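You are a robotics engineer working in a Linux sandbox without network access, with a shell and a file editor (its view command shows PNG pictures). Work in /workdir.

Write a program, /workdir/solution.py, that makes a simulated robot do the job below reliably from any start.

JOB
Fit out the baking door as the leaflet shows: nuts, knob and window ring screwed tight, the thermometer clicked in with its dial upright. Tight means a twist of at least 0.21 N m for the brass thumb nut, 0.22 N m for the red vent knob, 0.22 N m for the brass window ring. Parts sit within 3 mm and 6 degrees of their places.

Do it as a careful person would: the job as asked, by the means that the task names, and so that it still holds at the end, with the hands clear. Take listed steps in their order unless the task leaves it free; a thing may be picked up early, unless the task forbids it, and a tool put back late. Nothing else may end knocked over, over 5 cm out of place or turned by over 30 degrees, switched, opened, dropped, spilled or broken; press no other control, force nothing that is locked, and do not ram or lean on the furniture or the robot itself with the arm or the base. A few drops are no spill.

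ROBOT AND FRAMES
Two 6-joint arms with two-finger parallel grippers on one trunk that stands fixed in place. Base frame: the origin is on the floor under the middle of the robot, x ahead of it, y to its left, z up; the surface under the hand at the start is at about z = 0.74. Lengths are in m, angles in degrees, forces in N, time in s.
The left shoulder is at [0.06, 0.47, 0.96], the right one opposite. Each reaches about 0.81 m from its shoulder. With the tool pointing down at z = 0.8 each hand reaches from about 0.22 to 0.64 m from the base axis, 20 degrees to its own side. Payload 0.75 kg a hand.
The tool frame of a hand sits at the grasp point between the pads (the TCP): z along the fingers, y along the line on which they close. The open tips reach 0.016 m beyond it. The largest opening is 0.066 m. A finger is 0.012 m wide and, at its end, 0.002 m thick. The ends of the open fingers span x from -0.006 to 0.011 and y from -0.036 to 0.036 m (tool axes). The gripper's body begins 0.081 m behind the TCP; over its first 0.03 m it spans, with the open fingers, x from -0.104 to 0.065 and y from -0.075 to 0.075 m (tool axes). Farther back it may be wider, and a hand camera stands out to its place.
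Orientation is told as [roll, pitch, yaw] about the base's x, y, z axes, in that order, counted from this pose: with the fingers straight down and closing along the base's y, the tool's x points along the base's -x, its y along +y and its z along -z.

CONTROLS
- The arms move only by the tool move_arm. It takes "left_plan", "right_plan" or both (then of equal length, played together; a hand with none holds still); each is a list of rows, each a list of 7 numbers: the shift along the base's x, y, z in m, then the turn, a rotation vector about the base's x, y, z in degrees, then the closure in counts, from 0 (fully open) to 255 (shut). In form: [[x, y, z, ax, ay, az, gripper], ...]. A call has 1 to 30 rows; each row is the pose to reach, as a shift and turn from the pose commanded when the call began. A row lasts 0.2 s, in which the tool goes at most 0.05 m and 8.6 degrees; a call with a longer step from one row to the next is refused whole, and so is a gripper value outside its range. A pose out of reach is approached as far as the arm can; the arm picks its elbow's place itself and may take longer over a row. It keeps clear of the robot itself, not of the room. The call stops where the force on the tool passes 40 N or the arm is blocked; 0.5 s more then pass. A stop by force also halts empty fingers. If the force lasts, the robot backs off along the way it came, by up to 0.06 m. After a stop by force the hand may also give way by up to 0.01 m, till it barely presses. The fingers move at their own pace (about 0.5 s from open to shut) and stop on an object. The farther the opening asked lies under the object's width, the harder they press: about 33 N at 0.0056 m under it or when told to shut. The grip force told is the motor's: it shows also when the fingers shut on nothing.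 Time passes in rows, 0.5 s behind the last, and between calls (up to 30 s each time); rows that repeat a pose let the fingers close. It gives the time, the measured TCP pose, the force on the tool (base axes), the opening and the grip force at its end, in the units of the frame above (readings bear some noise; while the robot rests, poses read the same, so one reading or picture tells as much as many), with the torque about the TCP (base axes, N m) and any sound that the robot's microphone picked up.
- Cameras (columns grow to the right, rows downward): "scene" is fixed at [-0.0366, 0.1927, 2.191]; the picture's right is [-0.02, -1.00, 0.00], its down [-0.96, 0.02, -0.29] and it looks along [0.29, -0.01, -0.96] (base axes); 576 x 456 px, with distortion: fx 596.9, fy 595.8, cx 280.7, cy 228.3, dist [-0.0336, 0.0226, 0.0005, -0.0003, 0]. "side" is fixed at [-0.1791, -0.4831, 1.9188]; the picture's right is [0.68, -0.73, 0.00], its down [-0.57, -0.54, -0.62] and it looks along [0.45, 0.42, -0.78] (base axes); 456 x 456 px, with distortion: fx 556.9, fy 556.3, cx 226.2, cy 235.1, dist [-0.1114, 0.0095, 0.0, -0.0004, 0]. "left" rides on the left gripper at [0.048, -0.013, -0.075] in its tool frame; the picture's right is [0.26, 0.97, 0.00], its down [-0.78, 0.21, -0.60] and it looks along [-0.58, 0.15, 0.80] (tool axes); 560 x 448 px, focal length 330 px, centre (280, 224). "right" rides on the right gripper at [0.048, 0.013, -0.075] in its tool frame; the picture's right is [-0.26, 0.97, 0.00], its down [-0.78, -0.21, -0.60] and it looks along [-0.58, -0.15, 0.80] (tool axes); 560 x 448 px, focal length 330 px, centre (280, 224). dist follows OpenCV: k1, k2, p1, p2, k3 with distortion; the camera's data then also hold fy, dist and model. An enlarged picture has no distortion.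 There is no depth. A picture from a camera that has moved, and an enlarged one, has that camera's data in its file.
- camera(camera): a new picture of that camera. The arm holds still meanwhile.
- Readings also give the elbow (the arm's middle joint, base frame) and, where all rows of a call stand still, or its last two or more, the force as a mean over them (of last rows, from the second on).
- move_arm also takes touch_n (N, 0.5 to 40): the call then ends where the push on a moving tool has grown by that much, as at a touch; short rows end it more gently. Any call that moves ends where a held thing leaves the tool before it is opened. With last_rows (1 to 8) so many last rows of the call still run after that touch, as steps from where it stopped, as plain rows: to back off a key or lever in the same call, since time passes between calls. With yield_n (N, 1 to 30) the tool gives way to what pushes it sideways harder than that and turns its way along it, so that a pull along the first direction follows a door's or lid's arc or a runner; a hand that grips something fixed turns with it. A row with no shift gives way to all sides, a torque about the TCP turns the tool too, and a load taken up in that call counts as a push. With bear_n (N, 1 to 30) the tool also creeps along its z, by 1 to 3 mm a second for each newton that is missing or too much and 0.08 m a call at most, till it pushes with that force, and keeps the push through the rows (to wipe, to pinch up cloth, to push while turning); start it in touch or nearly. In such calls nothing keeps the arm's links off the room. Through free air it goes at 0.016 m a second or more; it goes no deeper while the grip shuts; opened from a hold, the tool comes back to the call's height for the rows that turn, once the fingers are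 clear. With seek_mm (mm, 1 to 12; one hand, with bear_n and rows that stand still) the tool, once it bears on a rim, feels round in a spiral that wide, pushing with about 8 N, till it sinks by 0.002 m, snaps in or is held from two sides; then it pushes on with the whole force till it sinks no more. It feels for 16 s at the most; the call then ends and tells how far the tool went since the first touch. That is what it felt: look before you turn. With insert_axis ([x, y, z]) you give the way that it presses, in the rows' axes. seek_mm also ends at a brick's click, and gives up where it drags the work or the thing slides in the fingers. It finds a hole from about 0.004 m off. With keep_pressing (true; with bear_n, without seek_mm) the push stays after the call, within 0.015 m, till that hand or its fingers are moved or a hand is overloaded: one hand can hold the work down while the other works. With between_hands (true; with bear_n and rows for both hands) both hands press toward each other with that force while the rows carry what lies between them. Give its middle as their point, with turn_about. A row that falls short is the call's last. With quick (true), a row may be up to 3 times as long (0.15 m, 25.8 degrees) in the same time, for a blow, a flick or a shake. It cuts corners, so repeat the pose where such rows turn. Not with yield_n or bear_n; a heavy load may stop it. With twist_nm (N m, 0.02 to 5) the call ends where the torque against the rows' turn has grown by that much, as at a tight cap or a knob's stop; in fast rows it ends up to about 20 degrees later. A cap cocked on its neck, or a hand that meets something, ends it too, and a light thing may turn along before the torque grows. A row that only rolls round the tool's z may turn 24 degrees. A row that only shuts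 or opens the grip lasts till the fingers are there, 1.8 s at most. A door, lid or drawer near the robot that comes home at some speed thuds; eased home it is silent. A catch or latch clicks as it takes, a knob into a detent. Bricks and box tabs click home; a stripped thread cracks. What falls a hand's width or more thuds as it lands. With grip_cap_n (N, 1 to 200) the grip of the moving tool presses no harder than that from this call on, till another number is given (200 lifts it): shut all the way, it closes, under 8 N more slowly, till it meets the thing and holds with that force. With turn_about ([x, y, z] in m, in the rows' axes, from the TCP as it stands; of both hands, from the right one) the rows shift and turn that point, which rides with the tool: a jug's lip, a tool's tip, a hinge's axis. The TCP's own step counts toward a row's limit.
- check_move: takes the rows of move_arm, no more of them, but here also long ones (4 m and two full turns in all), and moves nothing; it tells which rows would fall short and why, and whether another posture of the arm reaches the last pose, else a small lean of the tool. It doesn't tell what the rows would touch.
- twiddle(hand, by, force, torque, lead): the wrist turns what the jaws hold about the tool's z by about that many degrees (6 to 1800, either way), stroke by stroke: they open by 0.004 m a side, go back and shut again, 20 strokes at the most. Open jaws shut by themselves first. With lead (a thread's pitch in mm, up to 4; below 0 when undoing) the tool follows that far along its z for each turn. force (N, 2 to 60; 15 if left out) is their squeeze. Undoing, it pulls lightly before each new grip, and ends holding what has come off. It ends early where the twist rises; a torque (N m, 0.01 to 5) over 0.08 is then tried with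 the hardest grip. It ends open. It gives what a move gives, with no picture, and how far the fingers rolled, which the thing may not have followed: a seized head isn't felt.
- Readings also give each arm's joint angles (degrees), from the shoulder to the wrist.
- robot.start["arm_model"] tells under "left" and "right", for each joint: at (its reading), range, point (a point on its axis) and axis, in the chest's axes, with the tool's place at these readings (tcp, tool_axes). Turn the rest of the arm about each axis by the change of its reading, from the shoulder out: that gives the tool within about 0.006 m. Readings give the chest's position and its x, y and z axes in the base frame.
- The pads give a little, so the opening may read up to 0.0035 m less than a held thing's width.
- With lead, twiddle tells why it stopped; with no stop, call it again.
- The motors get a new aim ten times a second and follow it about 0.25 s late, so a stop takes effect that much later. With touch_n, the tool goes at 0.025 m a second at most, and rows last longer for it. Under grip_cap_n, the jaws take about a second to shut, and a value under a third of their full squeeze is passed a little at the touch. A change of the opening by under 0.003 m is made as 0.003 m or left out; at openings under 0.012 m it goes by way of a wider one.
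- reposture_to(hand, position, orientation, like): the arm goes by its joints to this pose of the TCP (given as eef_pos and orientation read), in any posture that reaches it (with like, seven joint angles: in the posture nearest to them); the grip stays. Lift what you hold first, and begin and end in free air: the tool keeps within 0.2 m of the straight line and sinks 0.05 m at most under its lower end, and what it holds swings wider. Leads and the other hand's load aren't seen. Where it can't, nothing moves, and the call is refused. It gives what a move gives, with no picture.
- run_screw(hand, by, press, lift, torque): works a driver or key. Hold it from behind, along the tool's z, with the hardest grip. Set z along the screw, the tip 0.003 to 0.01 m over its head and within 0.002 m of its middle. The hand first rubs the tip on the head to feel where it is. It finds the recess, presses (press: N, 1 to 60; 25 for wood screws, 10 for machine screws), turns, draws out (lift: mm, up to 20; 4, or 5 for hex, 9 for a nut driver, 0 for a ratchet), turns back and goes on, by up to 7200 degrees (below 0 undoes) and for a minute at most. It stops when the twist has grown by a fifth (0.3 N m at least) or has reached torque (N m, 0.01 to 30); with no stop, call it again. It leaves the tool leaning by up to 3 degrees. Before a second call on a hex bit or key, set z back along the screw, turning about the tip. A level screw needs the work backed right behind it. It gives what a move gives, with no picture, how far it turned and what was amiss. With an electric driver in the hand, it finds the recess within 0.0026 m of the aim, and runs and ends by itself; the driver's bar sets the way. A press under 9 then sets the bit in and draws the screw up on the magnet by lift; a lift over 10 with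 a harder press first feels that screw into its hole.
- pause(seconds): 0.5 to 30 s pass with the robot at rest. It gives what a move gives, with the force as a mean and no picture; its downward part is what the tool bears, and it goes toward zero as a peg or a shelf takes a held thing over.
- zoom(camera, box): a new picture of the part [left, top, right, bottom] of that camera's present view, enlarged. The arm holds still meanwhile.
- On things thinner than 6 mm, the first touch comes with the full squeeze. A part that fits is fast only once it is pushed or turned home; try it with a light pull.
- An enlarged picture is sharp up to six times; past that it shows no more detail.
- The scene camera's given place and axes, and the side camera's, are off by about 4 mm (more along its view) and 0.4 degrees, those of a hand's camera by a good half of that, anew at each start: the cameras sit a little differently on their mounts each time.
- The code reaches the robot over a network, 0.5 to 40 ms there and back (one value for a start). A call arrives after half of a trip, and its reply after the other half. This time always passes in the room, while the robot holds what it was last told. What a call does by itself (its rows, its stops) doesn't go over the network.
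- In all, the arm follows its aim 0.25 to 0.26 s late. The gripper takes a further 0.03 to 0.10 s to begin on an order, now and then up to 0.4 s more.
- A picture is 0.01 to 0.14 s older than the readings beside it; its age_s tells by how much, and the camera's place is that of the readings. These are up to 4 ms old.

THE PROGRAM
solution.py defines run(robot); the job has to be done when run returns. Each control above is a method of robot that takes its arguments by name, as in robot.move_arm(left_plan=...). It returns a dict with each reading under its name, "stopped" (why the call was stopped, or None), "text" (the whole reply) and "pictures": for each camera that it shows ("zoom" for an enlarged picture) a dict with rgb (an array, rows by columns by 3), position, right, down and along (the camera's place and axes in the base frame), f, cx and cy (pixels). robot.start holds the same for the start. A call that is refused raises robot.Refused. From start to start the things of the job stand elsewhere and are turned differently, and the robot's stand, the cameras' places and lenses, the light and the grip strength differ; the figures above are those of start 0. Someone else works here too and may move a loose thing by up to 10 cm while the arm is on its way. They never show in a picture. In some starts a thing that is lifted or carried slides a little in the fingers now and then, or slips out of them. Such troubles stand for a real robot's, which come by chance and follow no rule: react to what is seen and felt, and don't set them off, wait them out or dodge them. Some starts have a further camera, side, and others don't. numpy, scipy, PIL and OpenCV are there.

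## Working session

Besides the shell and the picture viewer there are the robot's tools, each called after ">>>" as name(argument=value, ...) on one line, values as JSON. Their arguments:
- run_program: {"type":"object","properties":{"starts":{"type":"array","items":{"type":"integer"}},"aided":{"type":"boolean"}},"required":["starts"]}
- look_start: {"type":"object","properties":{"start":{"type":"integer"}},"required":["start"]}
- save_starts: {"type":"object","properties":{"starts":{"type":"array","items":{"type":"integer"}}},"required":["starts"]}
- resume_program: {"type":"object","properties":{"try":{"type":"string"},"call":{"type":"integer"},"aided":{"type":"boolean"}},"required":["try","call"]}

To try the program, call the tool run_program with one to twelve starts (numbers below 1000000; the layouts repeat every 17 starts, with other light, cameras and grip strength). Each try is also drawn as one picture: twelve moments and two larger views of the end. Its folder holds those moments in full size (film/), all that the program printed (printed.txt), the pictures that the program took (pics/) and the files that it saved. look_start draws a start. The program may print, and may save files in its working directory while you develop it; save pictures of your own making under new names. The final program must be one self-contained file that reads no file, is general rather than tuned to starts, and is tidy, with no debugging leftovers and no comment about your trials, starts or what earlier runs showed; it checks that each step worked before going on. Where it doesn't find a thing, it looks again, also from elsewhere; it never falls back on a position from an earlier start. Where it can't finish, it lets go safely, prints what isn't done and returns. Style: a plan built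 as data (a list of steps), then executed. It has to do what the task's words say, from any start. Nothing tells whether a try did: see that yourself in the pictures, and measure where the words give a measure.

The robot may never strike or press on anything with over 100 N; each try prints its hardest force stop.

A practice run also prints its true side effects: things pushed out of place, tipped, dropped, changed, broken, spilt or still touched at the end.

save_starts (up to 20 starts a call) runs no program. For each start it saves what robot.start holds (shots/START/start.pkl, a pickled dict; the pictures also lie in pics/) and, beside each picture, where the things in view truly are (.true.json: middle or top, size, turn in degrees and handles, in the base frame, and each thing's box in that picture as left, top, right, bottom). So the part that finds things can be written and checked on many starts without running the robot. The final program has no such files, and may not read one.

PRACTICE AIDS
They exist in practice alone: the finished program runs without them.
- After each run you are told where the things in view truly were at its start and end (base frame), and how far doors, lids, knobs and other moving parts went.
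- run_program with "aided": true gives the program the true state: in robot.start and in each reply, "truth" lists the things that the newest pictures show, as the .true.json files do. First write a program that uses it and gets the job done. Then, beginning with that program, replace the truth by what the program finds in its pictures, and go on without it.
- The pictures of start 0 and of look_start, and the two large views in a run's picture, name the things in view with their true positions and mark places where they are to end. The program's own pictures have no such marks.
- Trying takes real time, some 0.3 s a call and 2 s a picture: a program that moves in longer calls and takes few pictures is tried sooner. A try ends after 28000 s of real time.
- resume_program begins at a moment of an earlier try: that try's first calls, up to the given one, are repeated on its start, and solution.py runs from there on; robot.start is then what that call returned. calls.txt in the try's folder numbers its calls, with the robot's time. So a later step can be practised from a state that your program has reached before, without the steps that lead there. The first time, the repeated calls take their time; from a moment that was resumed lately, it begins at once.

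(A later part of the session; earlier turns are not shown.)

```bash
cd /workdir; ls; wc -l src/* dev/*
```

```text
dev
pics
plans
runs
shots
solution.py
src
start0
     119 src/00_head.py
      63 src/10_chain.py
     255 src/20_view.py
     153 src/30_shapes.py
      66 src/35_kinds.py
     226 src/40_arm.py
     143 src/50_scan.py
     186 src/60_room.py
      11 dev/a1.py
     128 dev/a2.out
      45 dev/a2.py
      45 dev/a3.py
      11 dev/a4.py
      26 dev/a5.py
      31 dev/a6.py
      15 dev/a7.py
      56 dev/a8.py
      37 dev/b1.py
      37 dev/b2.py
      44 dev/base0.py
       7 dev/build.py
      12 dev/c1.py
      11 dev/c2.py
      58 dev/c3.py
      19 dev/c4.py
      16 dev/c5.py
      25 dev/c6.py
      50 dev/e1.py
      25 dev/e2.py
     111 dev/e3.py
      22 dev/e4.py
      21 dev/fake.py
      46 dev/hooks.py
       7 dev/lib.py
       9 dev/mont.py
   93829 dev/pnp.pkl
      15 dev/show.py
   95980 total
```

```bash
cd /workdir; cat src/00_head.py src/10_chain.py src/20_view.py
```

```text
"""Fit out the baking door as its leaflet shows.

Places are kept in the base frame as it is pinned to the door: the fixed camera finds the door and
the loose parts, each arm is then calibrated against the door through its hand camera, and every
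grasp and every fit is aimed and checked by matching the parts' outlines to that camera's pictures.
Lengths are in metres, angles in degrees.
"""
from dataclasses import dataclass

import cv2
import numpy as np
from scipy.optimize import least_squares, linear_sum_assignment
from scipy.spatial.transform import Rotation

MM = 0.001
UP = np.array([0.0, 0.0, 1.0])


class Trouble(Exception):
    """A step did not come out as it should; it may be tried again."""


# ---------------------------------------------------------------------------------- geometry

def rot_x(angle):
    c, s = np.cos(np.radians(angle)), np.sin(np.radians(angle))
    return np.array([[1, 0, 0], [0, c, -s], [0, s, c]])


def rot_y(angle):
    c, s = np.cos(np.radians(angle)), np.sin(np.radians(angle))
    return np.array([[c, 0, s], [0, 1, 0], [-s, 0, c]])


def rot_z(angle):
    c, s = np.cos(np.radians(angle)), np.sin(np.radians(angle))
    return np.array([[c, -s, 0], [s, c, 0], [0, 0, 1]])


def rot_vec(vector):
    return cv2.Rodrigues(np.radians(np.asarray(vector, float)))[0]


def turn_of(matrix):
    return Rotation.from_matrix(matrix).as_rotvec(degrees=True)


def norm(vector):
    return float(np.linalg.norm(vector))


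def unit(vector):
    return np.asarray(vector, float) / norm(vector)


def wrap(angle, period=360):
    return (angle + period / 2) % period - period / 2


def heading(vector):
    return float(np.degrees(np.arctan2(vector[1], vector[0])))


def angle_between(a, b):
    return float(np.degrees(np.arccos(np.clip(unit(a) @ unit(b), -1, 1))))


class Pose:
    """A place p and axes R (as columns)."""

    def __init__(self, p=(0, 0, 0), R=None):
        self.p = np.array(p, float)
        self.R = np.eye(3) if R is None else np.array(R, float)

    def __matmul__(self, other):
        return Pose(self.p + self.R @ other.p, self.R @ other.R)

    def inverse(self):
        return Pose(-self.R.T @ self.p, self.R.T)

    def apply(self, points):
        return np.asarray(points, float) @ self.R.T + self.p

    def local(self, points):
        return (np.asarray(points, float) - self.p) @ self.R

    def shifted(self, shift):
        return Pose(self.p + shift, self.R)

    def raised(self, height):
        return Pose(self.p + height * UP, self.R)

    def nudged(self, x):
        """Shifted by x[:3] (mm) and turned about its own place by x[3:6], in the outer axes."""
        return Pose(self.p + MM * np.asarray(x[:3]), rot_vec(x[3:6]) @ self.R)

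    def turned_about(self, point, turn):
        return Pose(point + turn @ (self.p - point), turn @ self.R)

    def offset_from(self, other):
        """The x for which other.nudged(x) is this pose."""
        return np.r_[(self.p - other.p) / MM, turn_of(self.R @ other.R.T)]

    @property
    def yaw(self):
        return heading(self.R[:, 0])

    @property
    def tilt(self):
        return angle_between(self.R[:, 2], UP)


FINGERS_DOWN = np.diag([-1.0, 1.0, -1.0])


def tool_axes(yaw, lean=0):
    """The hand faces yaw; with lean its fingers point forward as well as down."""
    return rot_z(yaw) @ rot_y(-lean) @ FINGERS_DOWN



# ---------------------------------------------------------------------------------- the arms' geometry

JOINT_LOW = np.array([-150, -70, 28, -150, 16, -168])
JOINT_HIGH = np.array([150, 66, 162, 150, 118, 168])


class Chain:
    """An arm's kinematics, as read or, with errors, as it truly stands.

    The errors are: six joint offsets, the base's shift and tilt, two link lengths (mm) and the
    sag of shoulder, elbow and wrist.
    """
    SIGMA = np.array([2, 2, 2, 4, 4, 4, 8, 8, 8, 0.5, 0.5, 1.5, 1.5, 0.5, 0.5, 0.5])
    HAND = 0.1997

    def __init__(self, shoulder, errors=np.zeros(len(SIGMA))):
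        self.shoulder, self.offsets, self.sags = shoulder, errors[:6], errors[13:16]
        self.base = Pose(shoulder).nudged(np.r_[errors[6:11], 0])
        self.upper = np.array([0.06, 0, 0.3 + errors[11] * MM])
        self.fore = 0.3 + errors[12] * MM

    def slack(self, q):
        """True minus read joint angles."""
        upper, fore, pitch, roll = np.radians([q[1] + 11.3, q[1] + q[2], q[4], q[3]])
        hand = np.sin(pitch) * np.cos(fore) + np.cos(pitch) * np.cos(roll) * np.sin(fore)
        shoulder, elbow, wrist = self.sags * [1.2 * np.sin(upper) + 0.7 * np.sin(fore) - 1.4, np.sin(fore) - 0.8, hand]
        return self.offsets + [0, shoulder, elbow, 0, wrist, 0]

    def links(self, q):
        """The elbow, the wrist and the tool's pose at these joint readings."""
        q = q + self.slack(q)
        R = self.base.R @ rot_z(q[0]) @ rot_y(q[1])
        elbow = self.base.p + R @ self.upper
        R = R @ rot_y(q[2])
        wrist = elbow + self.fore * R[:, 2]
        R = R @ rot_z(q[3]) @ rot_y(q[4]) @ rot_z(q[5])
        return elbow, wrist, Pose(wrist + self.HAND * R[:, 2], R)

    def tool(self, q):
        return self.links(q)[2]

    def joints(self, tool):
        """The joint readings at which the tool has this pose, or None beyond the arm's length."""
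        wrist = self.base.local(tool.p - self.HAND * tool.R[:, 2])
        upper, crank = norm(self.upper), np.arctan2(self.upper[0], self.upper[2])
        cosine = (wrist @ wrist - upper ** 2 - self.fore ** 2) / (2 * upper * self.fore)
        if abs(cosine) > 1:
            return None
        bend = np.arccos(cosine)
        pitch = (np.arctan2(norm(wrist[:2]), wrist[2])
                 - np.arctan2(self.fore * np.sin(bend), upper + self.fore * cosine))
        q = np.array([heading(wrist), np.degrees(pitch - crank), np.degrees(bend + crank), 0, 0, 0])
        M = (self.base.R @ rot_z(q[0]) @ rot_y(q[1] + q[2])).T @ tool.R
        q[3:] = np.degrees([np.arctan2(M[1, 2], M[0, 2]), np.arccos(np.clip(M[2, 2], -1, 1)),
                            np.arctan2(M[2, 1], -M[2, 0])])
        return wrap(q - self.slack(q - self.offsets))

    def leeway(self, tool):
        """By how many degrees the nearest joint stays off its limit; below 0 if out of reach."""
        q = self.joints(tool)
        return -99.0 if q is None else float(min((q - JOINT_LOW).min(), (JOINT_HIGH - q).min()))

# ---------------------------------------------------------------------------------- pictures

class View:
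    """A picture as a pinhole camera sees it, with that camera's pose."""

    def __init__(self, picture, pose=None):
        rgb = np.ascontiguousarray(picture["rgb"])
        self.f = float(picture["f"])
        self.centre = np.array([picture["cx"], picture["cy"]], float)
        if picture.get("dist") is not None:
            cx, cy = self.centre
            lens = np.array([[self.f, 0, cx], [0, picture.get("fy", self.f), cy], [0, 0, 1]])
            plain = np.array([[self.f, 0, cx], [0, self.f, cy], [0, 0, 1]])
            rgb = cv2.undistort(rgb, lens, np.array(picture["dist"], float), None, plain)
        self.centre -= 0.5
        self.rgb = rgb
        self.smooth = cv2.GaussianBlur(rgb.astype(np.float32), (0, 0), 0.7)
        self.size = np.array(rgb.shape[1::-1])
        axes = np.column_stack([picture["right"], picture["down"], picture["along"]])
        self.told = Pose(picture["position"], Rotation.from_matrix(axes).as_matrix())
        self.pose = pose or self.told
        self.free = np.ones(rgb.shape[:2], np.uint8)

    def pixels(self, local):
        return self.centre + self.f * local[..., :2] / np.maximum(local[..., 2:], 1e-3)

    def project(self, points):
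        return self.pixels(self.pose.local(points))

    def ray(self, pixel):
        return self.pose.R @ unit(np.r_[(np.asarray(pixel) - self.centre) / self.f, 1])

    def on_level(self, pixel, height):
        ray = self.ray(pixel)
        return self.pose.p + ray * (height - self.pose.p[2]) / ray[2]

    def cover(self, points, margin=0):
        """Mark what lies behind the convex body with these corners as hidden."""
        hull = cv2.convexHull(np.clip(self.project(points), -9000, 9000).astype(np.int32))
        cv2.fillConvexPoly(self.free, hull, 0)
        if margin:
            cv2.polylines(self.free, [hull], True, 0, 2 * int(margin))

    def shows(self, pixels, border=3):
        inside = ((pixels >= border) & (pixels < self.size - 1 - border)).all(-1)
        at = np.clip(np.round(pixels), 0, self.size - 1).astype(int)
        return inside & (self.free[at[..., 1], at[..., 0]] > 0)

    def colours(self, pixels):
        grid = np.asarray(pixels, np.float32).reshape(-1, pixels.shape[-2], 2)
        found = cv2.remap(self.smooth, grid, None, cv2.INTER_LINEAR, borderMode=cv2.BORDER_REPLICATE)
        return found.reshape(*pixels.shape[:-1], 3)

    def edges(self, pixels, normals, reach, signs):
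        """How far along each normal the likeliest edge lies, and its contrast.

        A sign of 1 asks for an edge that is brighter against the normal, -1 for the opposite.
        """
        step = 0.5 if reach <= 8 else 1.0
        lag = int(round(1 / step))
        along = np.arange(-reach - 2, reach + 2.01, step)
        line = pixels[:, None] + along[:, None] * normals[:, None]
        side = 1.5 * np.c_[-normals[:, 1], normals[:, 0]][:, None]
        profile = (self.colours(line - side) + self.colours(line) + self.colours(line + side)) / 3
        change = profile[:, :-2 * lag] - profile[:, 2 * lag:]
        along = along[lag:-lag]
        contrast = np.linalg.norm(change, axis=2)
        contrast[change.sum(2) * signs[:, None] < 0] = 0
        inner = contrast[:, 1:-1]
        peak = (inner >= contrast[:, :-2]) & (inner > contrast[:, 2:]) & self.shows(line[:, lag + 1:-lag - 1], 1)
        merit = peak * np.sqrt(inner) * np.exp(-0.5 * (along[1:-1] / (0.8 * reach)) ** 2)
        best = merit.argmax(1) + 1
        rows = np.arange(len(pixels))
        a, b, c = (contrast[rows, best + k] for k in (-1, 0, 1))
        offset = along[best] + step * np.clip(0.5 * (a - c) / np.minimum(a - 2 * b + c, -1e-6), -0.5, 0.5)
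        return offset, np.where(merit.max(1) > 0, b, 0)


class Outline:
    """Points on a thing's visible edges: place, direction, brighter side and weight.

    Seen in a picture, sign 1 means brighter on the left of the direction.
    """

    def __init__(self, rows=None):
        self.rows = np.zeros((0, 8)) if rows is None else rows

    @classmethod
    def of(cls, points, tangents, sign=0, weight=1.0):
        points = np.atleast_2d(points)
        ones = np.ones(len(points))
        return cls(np.c_[points, np.broadcast_to(tangents, points.shape), sign * ones, weight * ones])

    @classmethod
    def circle(cls, centre, radius, count, sign=0, weight=1.0):
        """A level circle; seen from above, sign 1 means brighter inside."""
        angles = np.arange(count) * 2 * np.pi / count
        c, s = np.cos(angles), np.sin(angles)
        return cls.of(np.asarray(centre) + radius * np.c_[c, s, 0 * c], np.c_[-s, c, 0 * c], sign, weight)

    @classmethod
    def line(cls, a, b, count, sign=0, weight=1.0):
        a, b = np.asarray(a, float), np.asarray(b, float)
        return cls.of(a + (b - a) * ((np.arange(count) + 0.5) / count)[:, None], unit(b - a), sign, weight)

    @classmethod
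    def sides(cls, eye, centre, radius, low, high, count, sign=0, weight=1.0):
        """The two silhouette lines of an upright cylinder; sign 1 means a brighter cylinder."""
        toward = np.asarray(eye[:2]) - centre[:2]
        if norm(toward) < 1.2 * radius:
            return cls()
        spread = np.degrees(np.arccos(radius / norm(toward)))
        left, right = (np.r_[centre[:2], 0] + radius * rot_z(heading(toward) + s * spread)[:, 0] for s in (-1, 1))
        return (cls.line(right + low * UP, right + high * UP, count, sign, weight)
                + cls.line(left + high * UP, left + low * UP, count, sign, weight))

    def __add__(self, other):
        return Outline(np.vstack([self.rows, other.rows]))

    def __len__(self):
        return len(self.rows)

    def only(self, mask):
        return Outline(self.rows[mask])

    @property
    def points(self):
        return self.rows[:, :3]


class Match:
    """An outline fitted to a picture.

    place(x) gives the pose of the outline's frame as the camera sees it; sigma is how far each
    x may plausibly stray from 0.
    """

    def __init__(self, view, outline, place, sigma, reaches, start=None, faint=7.0):
        self.view, self.place = view, place
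        sigma = np.asarray(sigma, float)
        self.x = np.zeros(len(sigma)) if start is None else np.array(start, float)
        self.information = np.zeros((len(sigma), len(sigma)))
        self.rows, self.count, self.share, self.scatter = [], 0, 0.0, 9.0
        for reach in reaches:
            rows = outline.rows[view.shows(self.pixels(outline.points, self.x))]
            if len(rows) < 6:
                return
            points = rows[:, :3]
            pixels = self.pixels(points, self.x)
            ahead = self.pixels(points + 1e-4 * rows[:, 3:6], self.x) - pixels
            normals = np.c_[-ahead[:, 1], ahead[:, 0]] / (np.linalg.norm(ahead, axis=1, keepdims=True) + 1e-12)
            offset, contrast = view.edges(pixels, normals, reach, rows[:, 6])
            seen = (pixels * normals).sum(1) + offset
            trust = rows[:, 7] * np.clip(contrast / (3 * faint), 0, 1) * (contrast > faint)
            slopes = np.column_stack([
                ((self.pixels(points, self.x + 0.01 * e) - pixels) * normals).sum(1) / 0.01
                for e in np.eye(len(sigma))])
            for scale in np.maximum(reach * np.array([1.0, 0.5, 0.3, 0.2]), 0.5):
                miss = seen - (self.pixels(points, self.x) * normals).sum(1)
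                weight = trust / (1 + (miss / scale) ** 2) ** 2
                self.information = slopes.T @ (weight[:, None] * slopes)
                self.x += np.linalg.solve(self.information + np.diag(sigma ** -2.0),
                                          slopes.T @ (weight * miss) - self.x / sigma ** 2)
            miss = np.abs(seen - (self.pixels(points, self.x) * normals).sum(1))
            self.good = (trust > 0) & (miss < max(1.2, 0.3 * reach))
            self.rows, self.miss = rows, miss
            self.count = int(self.good.sum())
            self.share = float(rows[self.good, 7].sum() / rows[:, 7].sum())
            self.scatter = float(np.sqrt(np.mean(miss[self.good] ** 2))) if self.count else 9.0

    def pixels(self, points, x):
        return self.view.pixels(self.place(x).apply(points))

    def covariance(self, mm, degrees):
        """How unsure a fitted pose is, given this much doubt beyond what the picture leaves."""
        return np.linalg.inv(self.information / 2 + 1e-3 * np.eye(6)) + np.diag([mm ** 2] * 3 + [degrees ** 2] * 3)


def turned_onto_spots(view, points):
    """The camera's pose, turned so that these points fall on small bright spots in a dark field."""
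    grey = cv2.GaussianBlur(view.rgb.min(2).astype(np.float32), (0, 0), 1)
    bright = (grey > 1.4 * cv2.morphologyEx(grey, cv2.MORPH_OPEN, np.ones((21, 21))) + 16).astype(np.uint8)
    green = view.smooth[..., 1] > 1.12 * view.smooth[..., 0] + 2
    _, _, stats, centres = cv2.connectedComponentsWithStats(bright * view.free)
    empty = np.ones(grey.shape, np.uint8)
    for (x, y, w, h, area), (u, v) in zip(stats[1:], centres[1:]):
        around = np.s_[max(y - 3, 0):y + h + 3, max(x - 3, 0):x + w + 3]
        if 6 < area < 330 and max(w, h) < 2.2 * min(w, h) and green[around].mean() < 0.3:
            empty[int(v + 0.5), int(u + 0.5)] = 0
    nearness = np.exp(-0.5 * (cv2.distanceTransform(empty, cv2.DIST_L2, 3) / 7) ** 2)
    turns = np.mgrid[-11:11.1:0.8, -11:11.1:0.8, -9:9.1:1.5].reshape(3, -1).T
    axes = view.pose.R @ Rotation.from_rotvec(turns, degrees=True).as_matrix()
    pixels = view.pixels((points - view.pose.p) @ axes)
    at = np.clip(np.round(pixels), 0, view.size - 1).astype(int)
    return Pose(view.pose.p, axes[(nearness[at[..., 1], at[..., 0]] * view.shows(pixels)).sum(1).argmax()])


def grid(reach, step, axes):
    """Shifts up to a reach along each of these axes, within a ball."""
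    line = np.arange(-int(reach / step), int(reach / step) + 1) * step
    shifts = np.stack(np.meshgrid(*[line] * len(axes)), -1).reshape(-1, len(axes))
    return shifts[np.linalg.norm(shifts, axis=1) <= reach + 1e-9] @ np.array(axes, float)


class Search:
    """Scores outlines against a picture's edges, forgiving misses of about blur pixels."""

    def __init__(self, view, blur):
        self.view, self.scale = view, min(1.0, 1.2 / blur)
        small = cv2.resize(view.smooth, None, fx=self.scale, fy=self.scale, interpolation=cv2.INTER_AREA)
        small = np.log(small + 25)
        gx, gy = (cv2.Sobel(small, -1, dx, 1 - dx, scale=1 / 8) for dx in (1, 0))
        strength = np.hypot(np.linalg.norm(gx, axis=2), np.linalg.norm(gy, axis=2)) + 1e-6
        self.maps = []
        for angle in np.radians(np.arange(0, 180, 15)):
            across = np.linalg.norm(gx * np.cos(angle) + gy * np.sin(angle), axis=2) / strength
            self.maps.append(cv2.GaussianBlur(across ** 8 * strength ** 2 / (strength ** 2 + 0.04 ** 2), (0, 0), 0.6))
        self.maps = np.array(self.maps)

    def scores(self, shape, pose, shifts):
        outline = shape.outline(pose.local(self.view.pose.p))
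        points = pose.apply(outline.points)
        ahead = self.view.project(pose.apply(outline.points + 1e-4 * outline.rows[:, 3:6])) - self.view.project(points)
        bins = np.round(np.degrees(np.arctan2(ahead[:, 0], -ahead[:, 1])) / 15).astype(int) % 12
        pixels = self.view.project(points + shifts[:, None])
        shown = self.view.shows(pixels)
        at = np.clip((pixels + 0.5) * self.scale, 0, np.array(self.maps.shape[:0:-1]) - 1).astype(int)
        found = (self.maps[bins, at[..., 1], at[..., 0]] * shown).sum(1)
        return found / np.maximum(shown.sum(1), 0.5 * len(points))


def refine(view, shape, pose, sigma, slack, frame=np.eye(3)):
    """Fit a shape that is within slack (m) of this pose; sigma is in the axes of frame, about the shape's middle."""
    pivot = Pose(pose.apply(shape.height / 2 * UP), frame)
    inner, seen_from = pivot.inverse() @ pose, view.pose.inverse() @ pivot
    reach = max(slack * view.f / seen_from.p[2], 2.5)
    x = np.zeros(6)
    for reaches in ((reach, 0.7 * reach), (max(0.45 * reach, 2.5), max(0.3 * reach, 2), 2)):
        outline = shape.outline((pivot @ Pose().nudged(x) @ inner).local(view.pose.p))
        match = Match(view, outline, lambda x: seen_from @ Pose().nudged(x) @ inner, sigma, reaches, x, faint=4)
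        x = match.x
    return pivot @ Pose().nudged(x) @ inner, match


def locate(view, shape, guesses, shifts, step, sigma, frame=np.eye(3), tries=3):
    """The pose among the shifted guesses at which the shape fits the picture best, and that fit."""
    search = Search(view, step * view.f / view.pose.local(guesses[0].p)[2])
    found = []
    for guess in guesses:
        scores = search.scores(shape, guess, shifts)
        found.append((scores.max(), guess.shifted(shifts[scores.argmax()])))
    found.sort(key=lambda item: -item[0])
    fits = [refine(view, shape, pose, sigma, 1.2 * step, frame) for _, pose in found[:tries]]
    return max(fits, key=lambda fit: fit[1].share * min(fit[1].count, 40))
```

```bash
cd /workdir; cat src/30_shapes.py src/35_kinds.py src/40_arm.py
```

```text
# ---------------------------------------------------------------------------------- the things' shapes

TABLE = 0.740


def ring_of(radius, height, count=16):
    angles = np.arange(count) * 2 * np.pi / count
    return np.c_[radius * np.cos(angles), radius * np.sin(angles), np.full(count, height)]


def rectangle(x0, x1, y0, y1, z):
    return np.array([(x, y, z) for x, y in ((x0, y0), (x1, y0), (x1, y1), (x0, y1))], float) * MM


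class Shape:
    """A solid that stands on its own z = 0; hulls are convex bodies that together make it up."""

    def visible(self, outline, eye):
        """The part of the outline that the solid itself does not hide from the eye."""
        toward = eye - outline.points
        toward /= np.linalg.norm(toward, axis=1, keepdims=True)
        steps = MM * np.r_[0.8, 1.3, np.arange(2, 60, 2)]
        return outline.only(~self.contains(outline.points[:, None] + steps[:, None] * toward[:, None]).any(1))


class Turned(Shape):
    """A round part, given by its profile (radius, height in mm) from under it round to its top."""

    def __init__(self, *profile, holes=()):
        self.profile = np.array(profile, float) * MM
        self.holes = [np.array(hole) * MM for hole in holes]
        self.radius, self.height = self.profile.max(0)
        self.section = np.zeros((360, 240), np.uint8)
        cv2.fillPoly(self.section, [np.round(self.profile / MM * 5 + [0, 5]).astype(np.int32)], 1)
        self.section = cv2.erode(self.section, np.ones((3, 3), np.uint8))
        self.walls = [(a, b) for a, b in zip(self.profile, self.profile[1:]) if b[1] > a[1]]
        self.hulls = [np.vstack([ring_of(*a), ring_of(*b)]) for a, b in self.walls]

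    def contains(self, points):
        column = np.minimum(np.hypot(points[..., 0], points[..., 1]) / MM * 5 + 0.5, 239).astype(int)
        return self.section[np.clip(points[..., 2] / MM * 5 + 5.5, 0, 359).astype(int), column] > 0

    def outline(self, eye):
        outline = Outline()
        for radius, height in self.profile[self.profile[:, 0] > MM]:
            outline += Outline.circle(height * UP, radius, int(14 + 1.6 * radius / MM))
        for x, y, z, radius in self.holes:
            outline += Outline.circle([x, y, z], radius, 20)
        for (r0, z0), (r1, z1) in self.walls:
            cosine = (r0 + (r1 - r0) * (eye[2] - z0) / (z1 - z0)) / max(norm(eye[:2]), 1e-6)
            if z1 - z0 > 3 * MM and abs(cosine) < 0.95:
                for side in (-1, 1):
                    out = rot_z(heading(eye) + side * np.degrees(np.arccos(cosine)))[:, 0]
                    outline += Outline.line(r0 * out + z0 * UP, r1 * out + z1 * UP, int(2 + 0.4 * (z1 - z0) / MM))
        return self.visible(outline, eye)


class Block(Shape):
    """A box of this size (mm), long along its x, with upright holes (x, radius) through it."""

    def __init__(self, size, holes=()):
        self.size = np.array(size) * MM
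        self.holes = [np.array(hole) * MM for hole in holes]
        self.radius, self.height = norm(self.size[:2]) / 2, self.size[2]
        x, y, z = size[0] / 2, size[1] / 2, size[2]
        self.hulls = [np.vstack([rectangle(-x, x, -y, y, 0), rectangle(-x, x, -y, y, z)])]

    def contains(self, points):
        return (np.abs(points - self.height / 2 * UP) < self.size / 2 - 0.2 * MM).all(-1)

    def outline(self, eye):
        corners, outline = self.hulls[0], Outline()
        for k in range(4):
            for a, b in ((k, (k + 1) % 4), (k + 4, (k + 1) % 4 + 4), (k, k + 4)):
                length = norm(corners[a] - corners[b]) / MM
                outline += Outline.line(corners[a], corners[b], int(2 * np.sqrt(length)))
        for x, radius in self.holes:
            for z in (0, self.height):
                outline += Outline.circle([x, 0, z], radius, 16)
        return self.visible(outline, eye)


class Door:
    """The door, in its own frame: origin under its middle on the table, x toward the arch."""
    TOP = 32 * MM
    WINDOW = np.array([80, -65, 44]) * MM
    SOCKET = np.array([80, 65, 36]) * MM
    STUDS = np.array([[-15, 75, 32], [-15, -75, 32]]) * MM
    VENT = np.array([-100, 0, 32]) * MM
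    NECK_TOP, STUD_TOP, VENT_TOP = 47.8 * MM, 102.8 * MM, 79 * MM
    ARCH = np.radians(np.arange(0, 181, 18))
    RIVETS = MM * np.array([(x, side * y, 32.5) for x, y in ((-146, 90), (-146, 171), (-70, 171)) for side in (1, -1)]
                           + [(5 + 141 * np.sin(a), 171 * np.cos(a), 32.5) for a in ARCH])

    def __init__(self):
        angles = np.radians(np.arange(0, 181, 4.5))
        arch = np.c_[4.5 + 155.4 * np.sin(angles), -185 * np.cos(angles), np.full(len(angles), 32)]
        self.rim = MM * np.vstack([arch, [(-160, 185, 32), (-160, -185, 32)]])
        self.outline = Outline()
        for a, b in zip(self.rim, np.roll(self.rim, -1, 0)):
            self.outline += Outline.line(a, b, int(1 + norm(b - a) / 0.015))
        for rivet in self.RIVETS:
            self.outline += Outline.circle(rivet, 3.45 * MM, 10, 1, 0.6)
        for angle in range(0, 360, 90):
            self.outline += Outline.circle(self.VENT + rot_z(angle) @ [28 * MM, 0, 0.3 * MM], 9.2 * MM, 14, -1)
        self.outline += Outline.circle(self.WINDOW + 3.6 * MM * UP, 23.05 * MM, 32, 1)
        self.outline += Outline.circle(self.WINDOW, 14.2 * MM, 20, -1)
        self.outline += Outline.circle(self.SOCKET + 0.2 * MM * UP, 15.1 * MM, 28, 1)
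        posts = [(*stud[:2], 4 * MM, self.STUD_TOP) for stud in self.STUDS]
        posts += [(*self.VENT[:2], 4 * MM, self.VENT_TOP)]
        for x, y, _, top in posts:
            self.outline += Outline.circle([x, y, top - 0.3 * MM], 2.95 * MM, 10)
        posts += [(*self.WINDOW[:2], 23 * MM, self.NECK_TOP), (*self.SOCKET[:2], 15 * MM, self.SOCKET[2])]
        self.hulls = [self.rim] + [np.vstack([ring_of(radius, self.TOP), ring_of(radius, top)]) + [x, y, 0]
                                   for x, y, radius, top in posts]

    def level(self, door, place):
        """The height of what lies under this place: the door's face or the table."""
        inside = cv2.pointPolygonTest(np.float32(self.rim[:, :2]), tuple(door.local(place)[:2]), False) > 0
        return TABLE + self.TOP * inside


DOOR = Door()


class Hand:
    """The gripper in its tool frame."""
    FINGER = np.vstack([rectangle(-2, 8.3, -0.3, 2.7, 16.6), rectangle(-30, 24, 7.7, 36, -62)])
    CARRIAGE = np.vstack([rectangle(-31, 32, 8, 40, -50), rectangle(-31, 32, 8, 40, -81)])
    BODY = [np.vstack([rectangle(*span, near), rectangle(*span, far)]) for span, near, far in (
        ((-38, 38, -75, 75), -81, -115), ((-104, -38, -24, 24), -81, -125),
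        ((30, 66, -30, 30), -69, -115), ((-45, 45, -40, 40), -115, -235))]
    EDGES = (((-1.63, -0.2, 16.57), (-18.47, 4.49, -30), 14), ((8.02, -0.2, 16.5), (-1.63, -0.2, 16.57), 5),
             ((14.42, 15.91, -15), (8.02, 2.51, 16.5), 14))

    @staticmethod
    def both(points, width):
        """The points of one finger, for the two fingers at this opening."""
        return [(points + [0, width / 2, 0]) * [1, side, 1] for side in (-1, 1)]

    @classmethod
    def jaws(cls, width):
        return cls.both(cls.FINGER, width) + cls.both(cls.CARRIAGE, width)

    @classmethod
    def outline(cls, width):
        outline = Outline()
        for a, b, count in cls.EDGES:
            for start, end in cls.both(np.array([a, b]) * MM, width):
                outline += Outline.line(start + 0.12 * (end - start), end - 0.12 * (end - start), count)
        return outline


@dataclass(eq=False)
class Kind:
    """A sort of part.

    It is pinched so high over its foot (mm), where it is so wide. After a turn by period about its
    axis it is the same again (0: after any turn). It can come to rest at these tilts.
    """
    name: str
    shape: Shape
    colour: str
    pinch: float = 0
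    width: float = 0
    period: float = 0
    tilts: tuple = (0, 90)
    count: int = 1

    def resting(self, place, yaw=0, tilt=0):
        """Its pose when it rests on the level of place, with its middle above that place."""
        axes = rot_z(yaw) @ rot_x(tilt)
        middle = axes @ (self.shape.height / 2 * UP)
        lowest = (np.vstack(self.shape.hulls) @ axes.T)[:, 2].min()
        return Pose(place - np.r_[middle[:2], lowest], axes)


GLASS = Kind("sight glass", Turned((0, 0), (17.7, 0), (19, 1.2), (19, 13), (0, 13)), "teal", 9, 38)
BUSH = Kind("bush", Turned((3.5, 0), (8.5, 0), (8.5, 16), (14, 16), (14, 28), (5.4, 28), (3.5, 26.4)),
            "white", 21.5, 28, tilts=(0, 72, 90, 180))
RING = Kind("window ring", Turned((24.3, 0), (27.6, 0), (27.6, 22.8), (26.6, 24), (14.9, 24), (14.9, 20.8), (24.3, 20.8)),
            "brass", 12, 56, tilts=(0, 90, 180))
THERMOMETER = Kind("thermometer", Turned((0, 0), (1.5, 0), (2.8, 2.5), (2.8, 44), (6.6, 44), (6.6, 50), (27, 50),
                                         (27, 63.4), (24.3, 65), (0, 65)), "white", 57, 54, tilts=(0, 64, 90, 180))
SPACER = Kind("spacer", Turned((4.5, 1.2), (5.8, 0), (12, 0), (12, 36), (5.8, 36), (4.5, 34.8)), "white", 24, 24, count=2)
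BAR = Kind("handle bar", Block((210, 30, 22), [(-75, 4.5), (75, 4.5)]), "wood", 10, 30, period=180)
NUT = Kind("thumb nut", Turned((4.6, 0), (7, 0), (7, 5), (14.8, 5), (14.8, 14.5), (13.9, 16), (4.6, 16)),
           "brass", 10.5, 30, tilts=(0, 90, 180), count=2)
DISC = Kind("vent disc", Turned((4.5, 0), (44, 0), (44, 4), (13, 4), (13, 18), (4.5, 18),
                                holes=[(x, y, 4, 9.6) for x, y in ((28, 0), (0, 28), (-28, 0), (0, -28))]),
            "white", 10, 26, period=90, tilts=(0,))
COLLAR = Kind("collar", Turned((4.5, 1.2), (5.7, 0), (9.5, 0), (9.5, 16), (5.7, 16), (4.5, 14.8)), "brass", 7.5, 19)
KNOB = Kind("vent knob", Turned((4.3, 0), (7, 0), (7, 6.5), (17.8, 6.5), (17.8, 18), (14.8, 21), (0, 21)),
            "red", 12, 36, tilts=(0, 90, 180))
KINDS = (GLASS, BUSH, RING, THERMOMETER, SPACER, BAR, NUT, DISC, COLLAR, KNOB)
HOLDERS = [Kind("holder", Block((side, side, height), [(0, bore)]), "wood", period=90, tilts=(0,))
           for side, height, bore in ((31, 50, 3.6), (37, 22, 8.8))]
HOLDER_PLATE = rectangle(-12, 12, -39, 39, 5)
LEAFLET = [np.vstack([rectangle(x, x + 25, -212, 212, z) for z in (1.8 * x, min(1.8 * x + 45, 267))]) for x in range(0, 150, 25)]


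@dataclass(eq=False)
class Part:
    kind: Kind
    pose: Pose

    @property
    def hulls(self):
        return [self.pose.apply(hull) for hull in self.kind.shape.hulls]

    @property
    def waist(self):
        return self.pose.apply(self.kind.pinch * MM * UP)

    @property
    def centre(self):
        return self.pose.apply(self.kind.shape.height / 2 * UP)


# ---------------------------------------------------------------------------------- one arm

FULL_OPENING = 0.066
TCP = np.zeros(3)


class Arm:
    """Moves one arm to true poses.

    A joint sticks until its aim leads it by more than its friction band, so each move adds that
    lead. Rows without a turn are followed most exactly, so fine moves are plain shifts.
    """
    STIFFNESS = np.array([1.5, 1.45, 2.6, 0.26, 0.87, 0.18])
    MOUNT_SIGMA = np.array([2.5, 2.5, 2.5, 0.25, 0.25, 0.25])

    def __init__(self, robot, side):
        self.robot, self.side = robot, side
        self.outward = 1 if side == "left" else -1
        self.shoulder = np.array([0.06, 0.47 * self.outward, 0.96])
        self.nominal, self.chain = Chain(self.shoulder), Chain(self.shoulder)
        self.note(robot.start)
        self.aim = self.read_pose
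        self.opening = FULL_OPENING
        self.told_mount = self.read_pose.inverse() @ View(robot.start["pictures"][side]).told
        self.mount = self.told_mount
        self.errors = np.zeros(len(Chain.SIGMA) + 6)
        self.sightings = []
        self.heard = ""

    def note(self, reply):
        """Keep this arm's readings of a reply."""
        axes = Rotation.from_euler("xyz", reply[f"{self.side}_orientation"], degrees=True).as_matrix()
        self.read_pose = Pose(reply[f"{self.side}_eef_pos"], axes @ FINGERS_DOWN)
        self.q = self.nominal.joints(self.read_pose)
        self.width = float(reply[f"{self.side}_grip_width"])
        self.torque = np.array(reply[f"{self.side}_torque"], float)

    @property
    def tool(self):
        return self.chain.tool(self.q)

    @property
    def lead(self):
        return self.solved(self.nominal, self.aim) - self.q

    def solved(self, chain, tool):
        q = chain.joints(tool)
        if q is None:
            raise Trouble(f"the {self.side} arm cannot reach that far")
        return q

    @staticmethod
    def band(q):
        upper, fore = np.sin(np.radians([q[1] + 11.3, q[1] + q[2]]))
        return np.array([0.12, max(0.45 + 0.9 * upper + 0.3 * fore, 0.5), 0.25 + 0.35 * fore, 0.26, 0.28, 0.22])

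    def miss(self, goal, tip=TCP):
        return goal.apply(tip) - self.tool.apply(tip)

    # -- motion

    def follow(self, aims, **options):
        """Send these aims as rows, in as many calls as that needs."""
        aims, closure = list(aims), 255 * (1 - self.opening / FULL_OPENING)
        while aims:
            rows = []
            while aims and len(rows) < 30 and not (rows and norm(rows[-1][3:6]) > 155):
                end = aims.pop(0)
                rows.append(np.r_[end.p - self.aim.p, turn_of(end.R @ self.aim.R.T), closure].round(6).tolist())
            reply = self.robot.move_arm(**{f"{self.side}_plan": rows}, **options)
            self.note(reply)
            self.heard += reply["text"]
            self.aim = self.read_pose if reply["stopped"] else end
            if reply["stopped"]:
                raise Trouble(f"the {self.side} arm {reply['stopped']}")

    def send(self, aims, **options):
        """Lead the aim through these joint angles."""
        poses, last = [], self.q + self.lead
        for q in aims:
            step = self.nominal.tool(q).offset_from(self.nominal.tool(last))
            rolls = np.abs(q - last)[:5].max() < 1e-4
            parts = int(1 + max(norm(step[:3]) / 46, np.abs(q - last).max() / 23 if rolls else norm(step[3:]) / 8.2))
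            poses += [self.nominal.tool(last + (q - last) * (k + 1) / parts) for k in range(parts)]
            last = q
        self.follow(poses, **options)

    def shift(self, *shifts):
        self.follow([self.aim.shifted(shift) for shift in shifts])

    def roll(self, *angles):
        self.send([self.q + self.lead + angle * np.eye(6)[5] for angle in angles])

    def drive(self, path, touching=False, push=0):
        """Take the joints through a path; push is a further lead. A free move shows how far the aim is off."""
        last, lead = self.q, np.clip(self.lead, -self.band(self.q), self.band(self.q))
        aims, run = [], np.zeros(6)
        for q in path:
            step = np.where(np.abs(q - last) > 0.02, q - last, 0)
            ahead = np.where(step != 0, np.sign(step) * self.band(q), lead)
            if not aims and np.abs(ahead - lead).max() > 0.5:
                aims.append(last + lead + 0.8 * (ahead - lead) + push)
            last, lead, run = last + step, ahead, np.where(run * step < 0, 0, run) + step
            aims.append(last + lead + push)
        self.send(aims)
        if not touching:
            if norm(self.miss(self.chain.tool(last))) > 0.025:
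                self.relax()
                raise Trouble(f"the {self.side} arm is held up")
            self.aim = self.nominal.tool(aims[-1] - 0.7 * np.clip(last - self.q, -1.5, 1.5) * (np.abs(run) > 1))

    def relax(self):
        """Stop pushing: friction alone holds the arm where it is."""
        self.send([self.q])

    def pushing(self, tip, newtons):
        """The joints' leads with which this point of the tool frame presses straight down."""
        sinking = np.array([self.tool.apply(tip) - self.chain.tool(self.q + 0.01 * e).apply(tip) for e in np.eye(6)])
        levers = np.degrees(sinking[:, 2] / 0.01)
        return newtons * levers / self.STIFFNESS + np.clip(levers / 0.1, -1, 1) * self.band(self.q)

    def glide(self, goal, step=0.03):
        """Move in a straight line, slowing toward the end."""
        start, way = self.tool, goal.offset_from(self.tool)
        count = int(1 + 1.4 * max(norm(way[:3]) * MM / step, norm(way[3:]) / 8))
        shares = np.sin(np.pi / 2 * np.arange(1, count + 1) / count)
        self.drive([self.solved(self.chain, start.nudged(share * way)) for share in shares])

    def swing(self, *stations):
        """Move joint by joint through these joint angles."""
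        path, last = [], self.q
        for q in stations:
            way = self.chain.tool(q).offset_from(self.chain.tool(last))
            count = int(1 + max(norm(way[:3]) / 40, norm(way[3:]) / 7.5, np.abs(q - last).max() / 9))
            path += [last + (q - last) * (k + 1) / count for k in range(count)]
            last = q
        self.drive(path + [last])

    def settle(self, goal, tip, within):
        """Come down onto the goal, again and again from the same side, until the tip stands over its place."""
        self.glide(goal, 0.015)
        sinking = self.solved(self.nominal, self.read_pose.raised(-0.01)) - self.q
        sense = np.array([1, 1, np.sign(sinking[2]), 0, 0, 0])
        back = self.nominal.links(self.q - sense * (2.1 * self.band(self.q) + 0.15))[1] - self.nominal.links(self.q)[1]
        back = back * min(1, 0.04 / norm(back)) + 5 * MM * UP
        for _ in range(6):
            miss = self.miss(goal, tip)
            if norm(miss) > 0.012:
                self.glide(goal, 0.015)
                continue
            self.shift(*(miss + share * back for share in (0.8, 1, 0.5, 0.15, 0)))
            miss = self.miss(goal, tip)
            if norm(miss[:2]) < within and abs(miss[2]) < 2 * MM:
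                return

    def grip(self, opening, rows=2, **options):
        self.opening = opening
        self.follow([self.aim] * rows, **options)

    # -- the hand camera

    def look(self, points=None):
        """A picture from the hand camera, enlarged around these points if any are given."""
        if points is None:
            picture = self.robot.camera(camera=self.side)["pictures"][self.side]
        else:
            local = (self.tool @ self.mount).local(points)
            pixels = np.array([280, 224]) + 330 * local[:, :2] / np.maximum(local[:, 2:], 0.01)
            half = np.array([1.25, 1]) * np.clip((np.ptp(pixels, axis=0) / [2.5, 2]).max(), 50, 224)
            middle = np.clip((pixels.min(0) + pixels.max(0)) / 2, half, [560, 448] - half)
            box = np.r_[middle - half, middle + half].tolist()
            picture = self.robot.zoom(camera=self.side, box=box)["pictures"]["zoom"]
        view = View(picture)
        self.read_pose = view.told @ self.told_mount.inverse()
        self.q = self.nominal.joints(self.read_pose)
        view.pose = self.tool @ self.mount
        for hull in Hand.jaws(self.width):
            view.cover(self.tool.apply(hull), view.f / 110)
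        return view

    def sight_fingers(self):
        """Find where the camera truly sits on the hand from the fingers' edges."""
        view = self.look()
        view.free[:] = 1
        match = Match(view, Hand.outline(self.width), lambda x: self.told_mount.nudged(x).inverse(),
                      self.MOUNT_SIGMA, (16, 10, 5, 3, 2), faint=5)
        if match.share < 0.6:
            return False
        self.sightings.append((None, self.told_mount.nudged(match.x), match.covariance(0.1, 0.02)))
        self.calibrate()
        return True

    def calibrate(self):
        """Fit the arm's and the camera's errors to all the camera poses that were measured."""
        def misses(errors):
            chain, mount = Chain(self.shoulder, errors[:-6]), self.told_mount.nudged(errors[-6:])
            return np.concatenate([weight @ (mount if q is None else chain.tool(q) @ mount).offset_from(seen)
                                   for (q, seen, _), weight in zip(self.sightings, weights)] + [errors / sigma])

        sigma = np.r_[Chain.SIGMA, self.MOUNT_SIGMA]
        weights = [np.linalg.inv(np.linalg.cholesky(spread)) for _, _, spread in self.sightings]
        self.errors = least_squares(misses, self.errors, loss="soft_l1", f_scale=2.5, x_scale=sigma, max_nfev=12).x
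        self.chain, self.mount = Chain(self.shoulder, self.errors[:-6]), self.told_mount.nudged(self.errors[-6:])

    def sight_door(self, door, hiding=(), rough=False):
        """Measure the camera's pose against the door and let the arm's model agree with it here.

        Gives whether the door was found; None if too little of it is in sight.
        """
        view = self.look()
        for hull in hiding:
            view.cover(hull, 3)
        if rough:
            view.pose = turned_onto_spots(view, door.apply(DOOR.RIVETS))
        sigma, reaches = ([12, 12, 12, 3, 3, 3], (14, 9, 6, 3, 2)) if rough else ([2, 2, 2, 0.5, 0.5, 0.5], (8, 5, 3, 2))
        match = Match(view, DOOR.outline, lambda x: view.pose.nudged(x).inverse() @ door, sigma, reaches)
        if match.share < 0.6 or match.count < (90 if rough else 35):
            return False if match.share < 0.4 and len(match.rows) > 60 else None
        self.sightings.append((self.q, view.pose.nudged(match.x), match.covariance(0.25, 0.05)))
        self.calibrate()
        eye = self.tool @ self.mount
        match = Match(view, DOOR.outline, lambda x: eye.nudged(x).inverse() @ door, [0.3] * 3 + [0.05] * 3, (3, 2))
        self.chain.base = eye.nudged(match.x) @ eye.inverse() @ self.chain.base
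        return True
```

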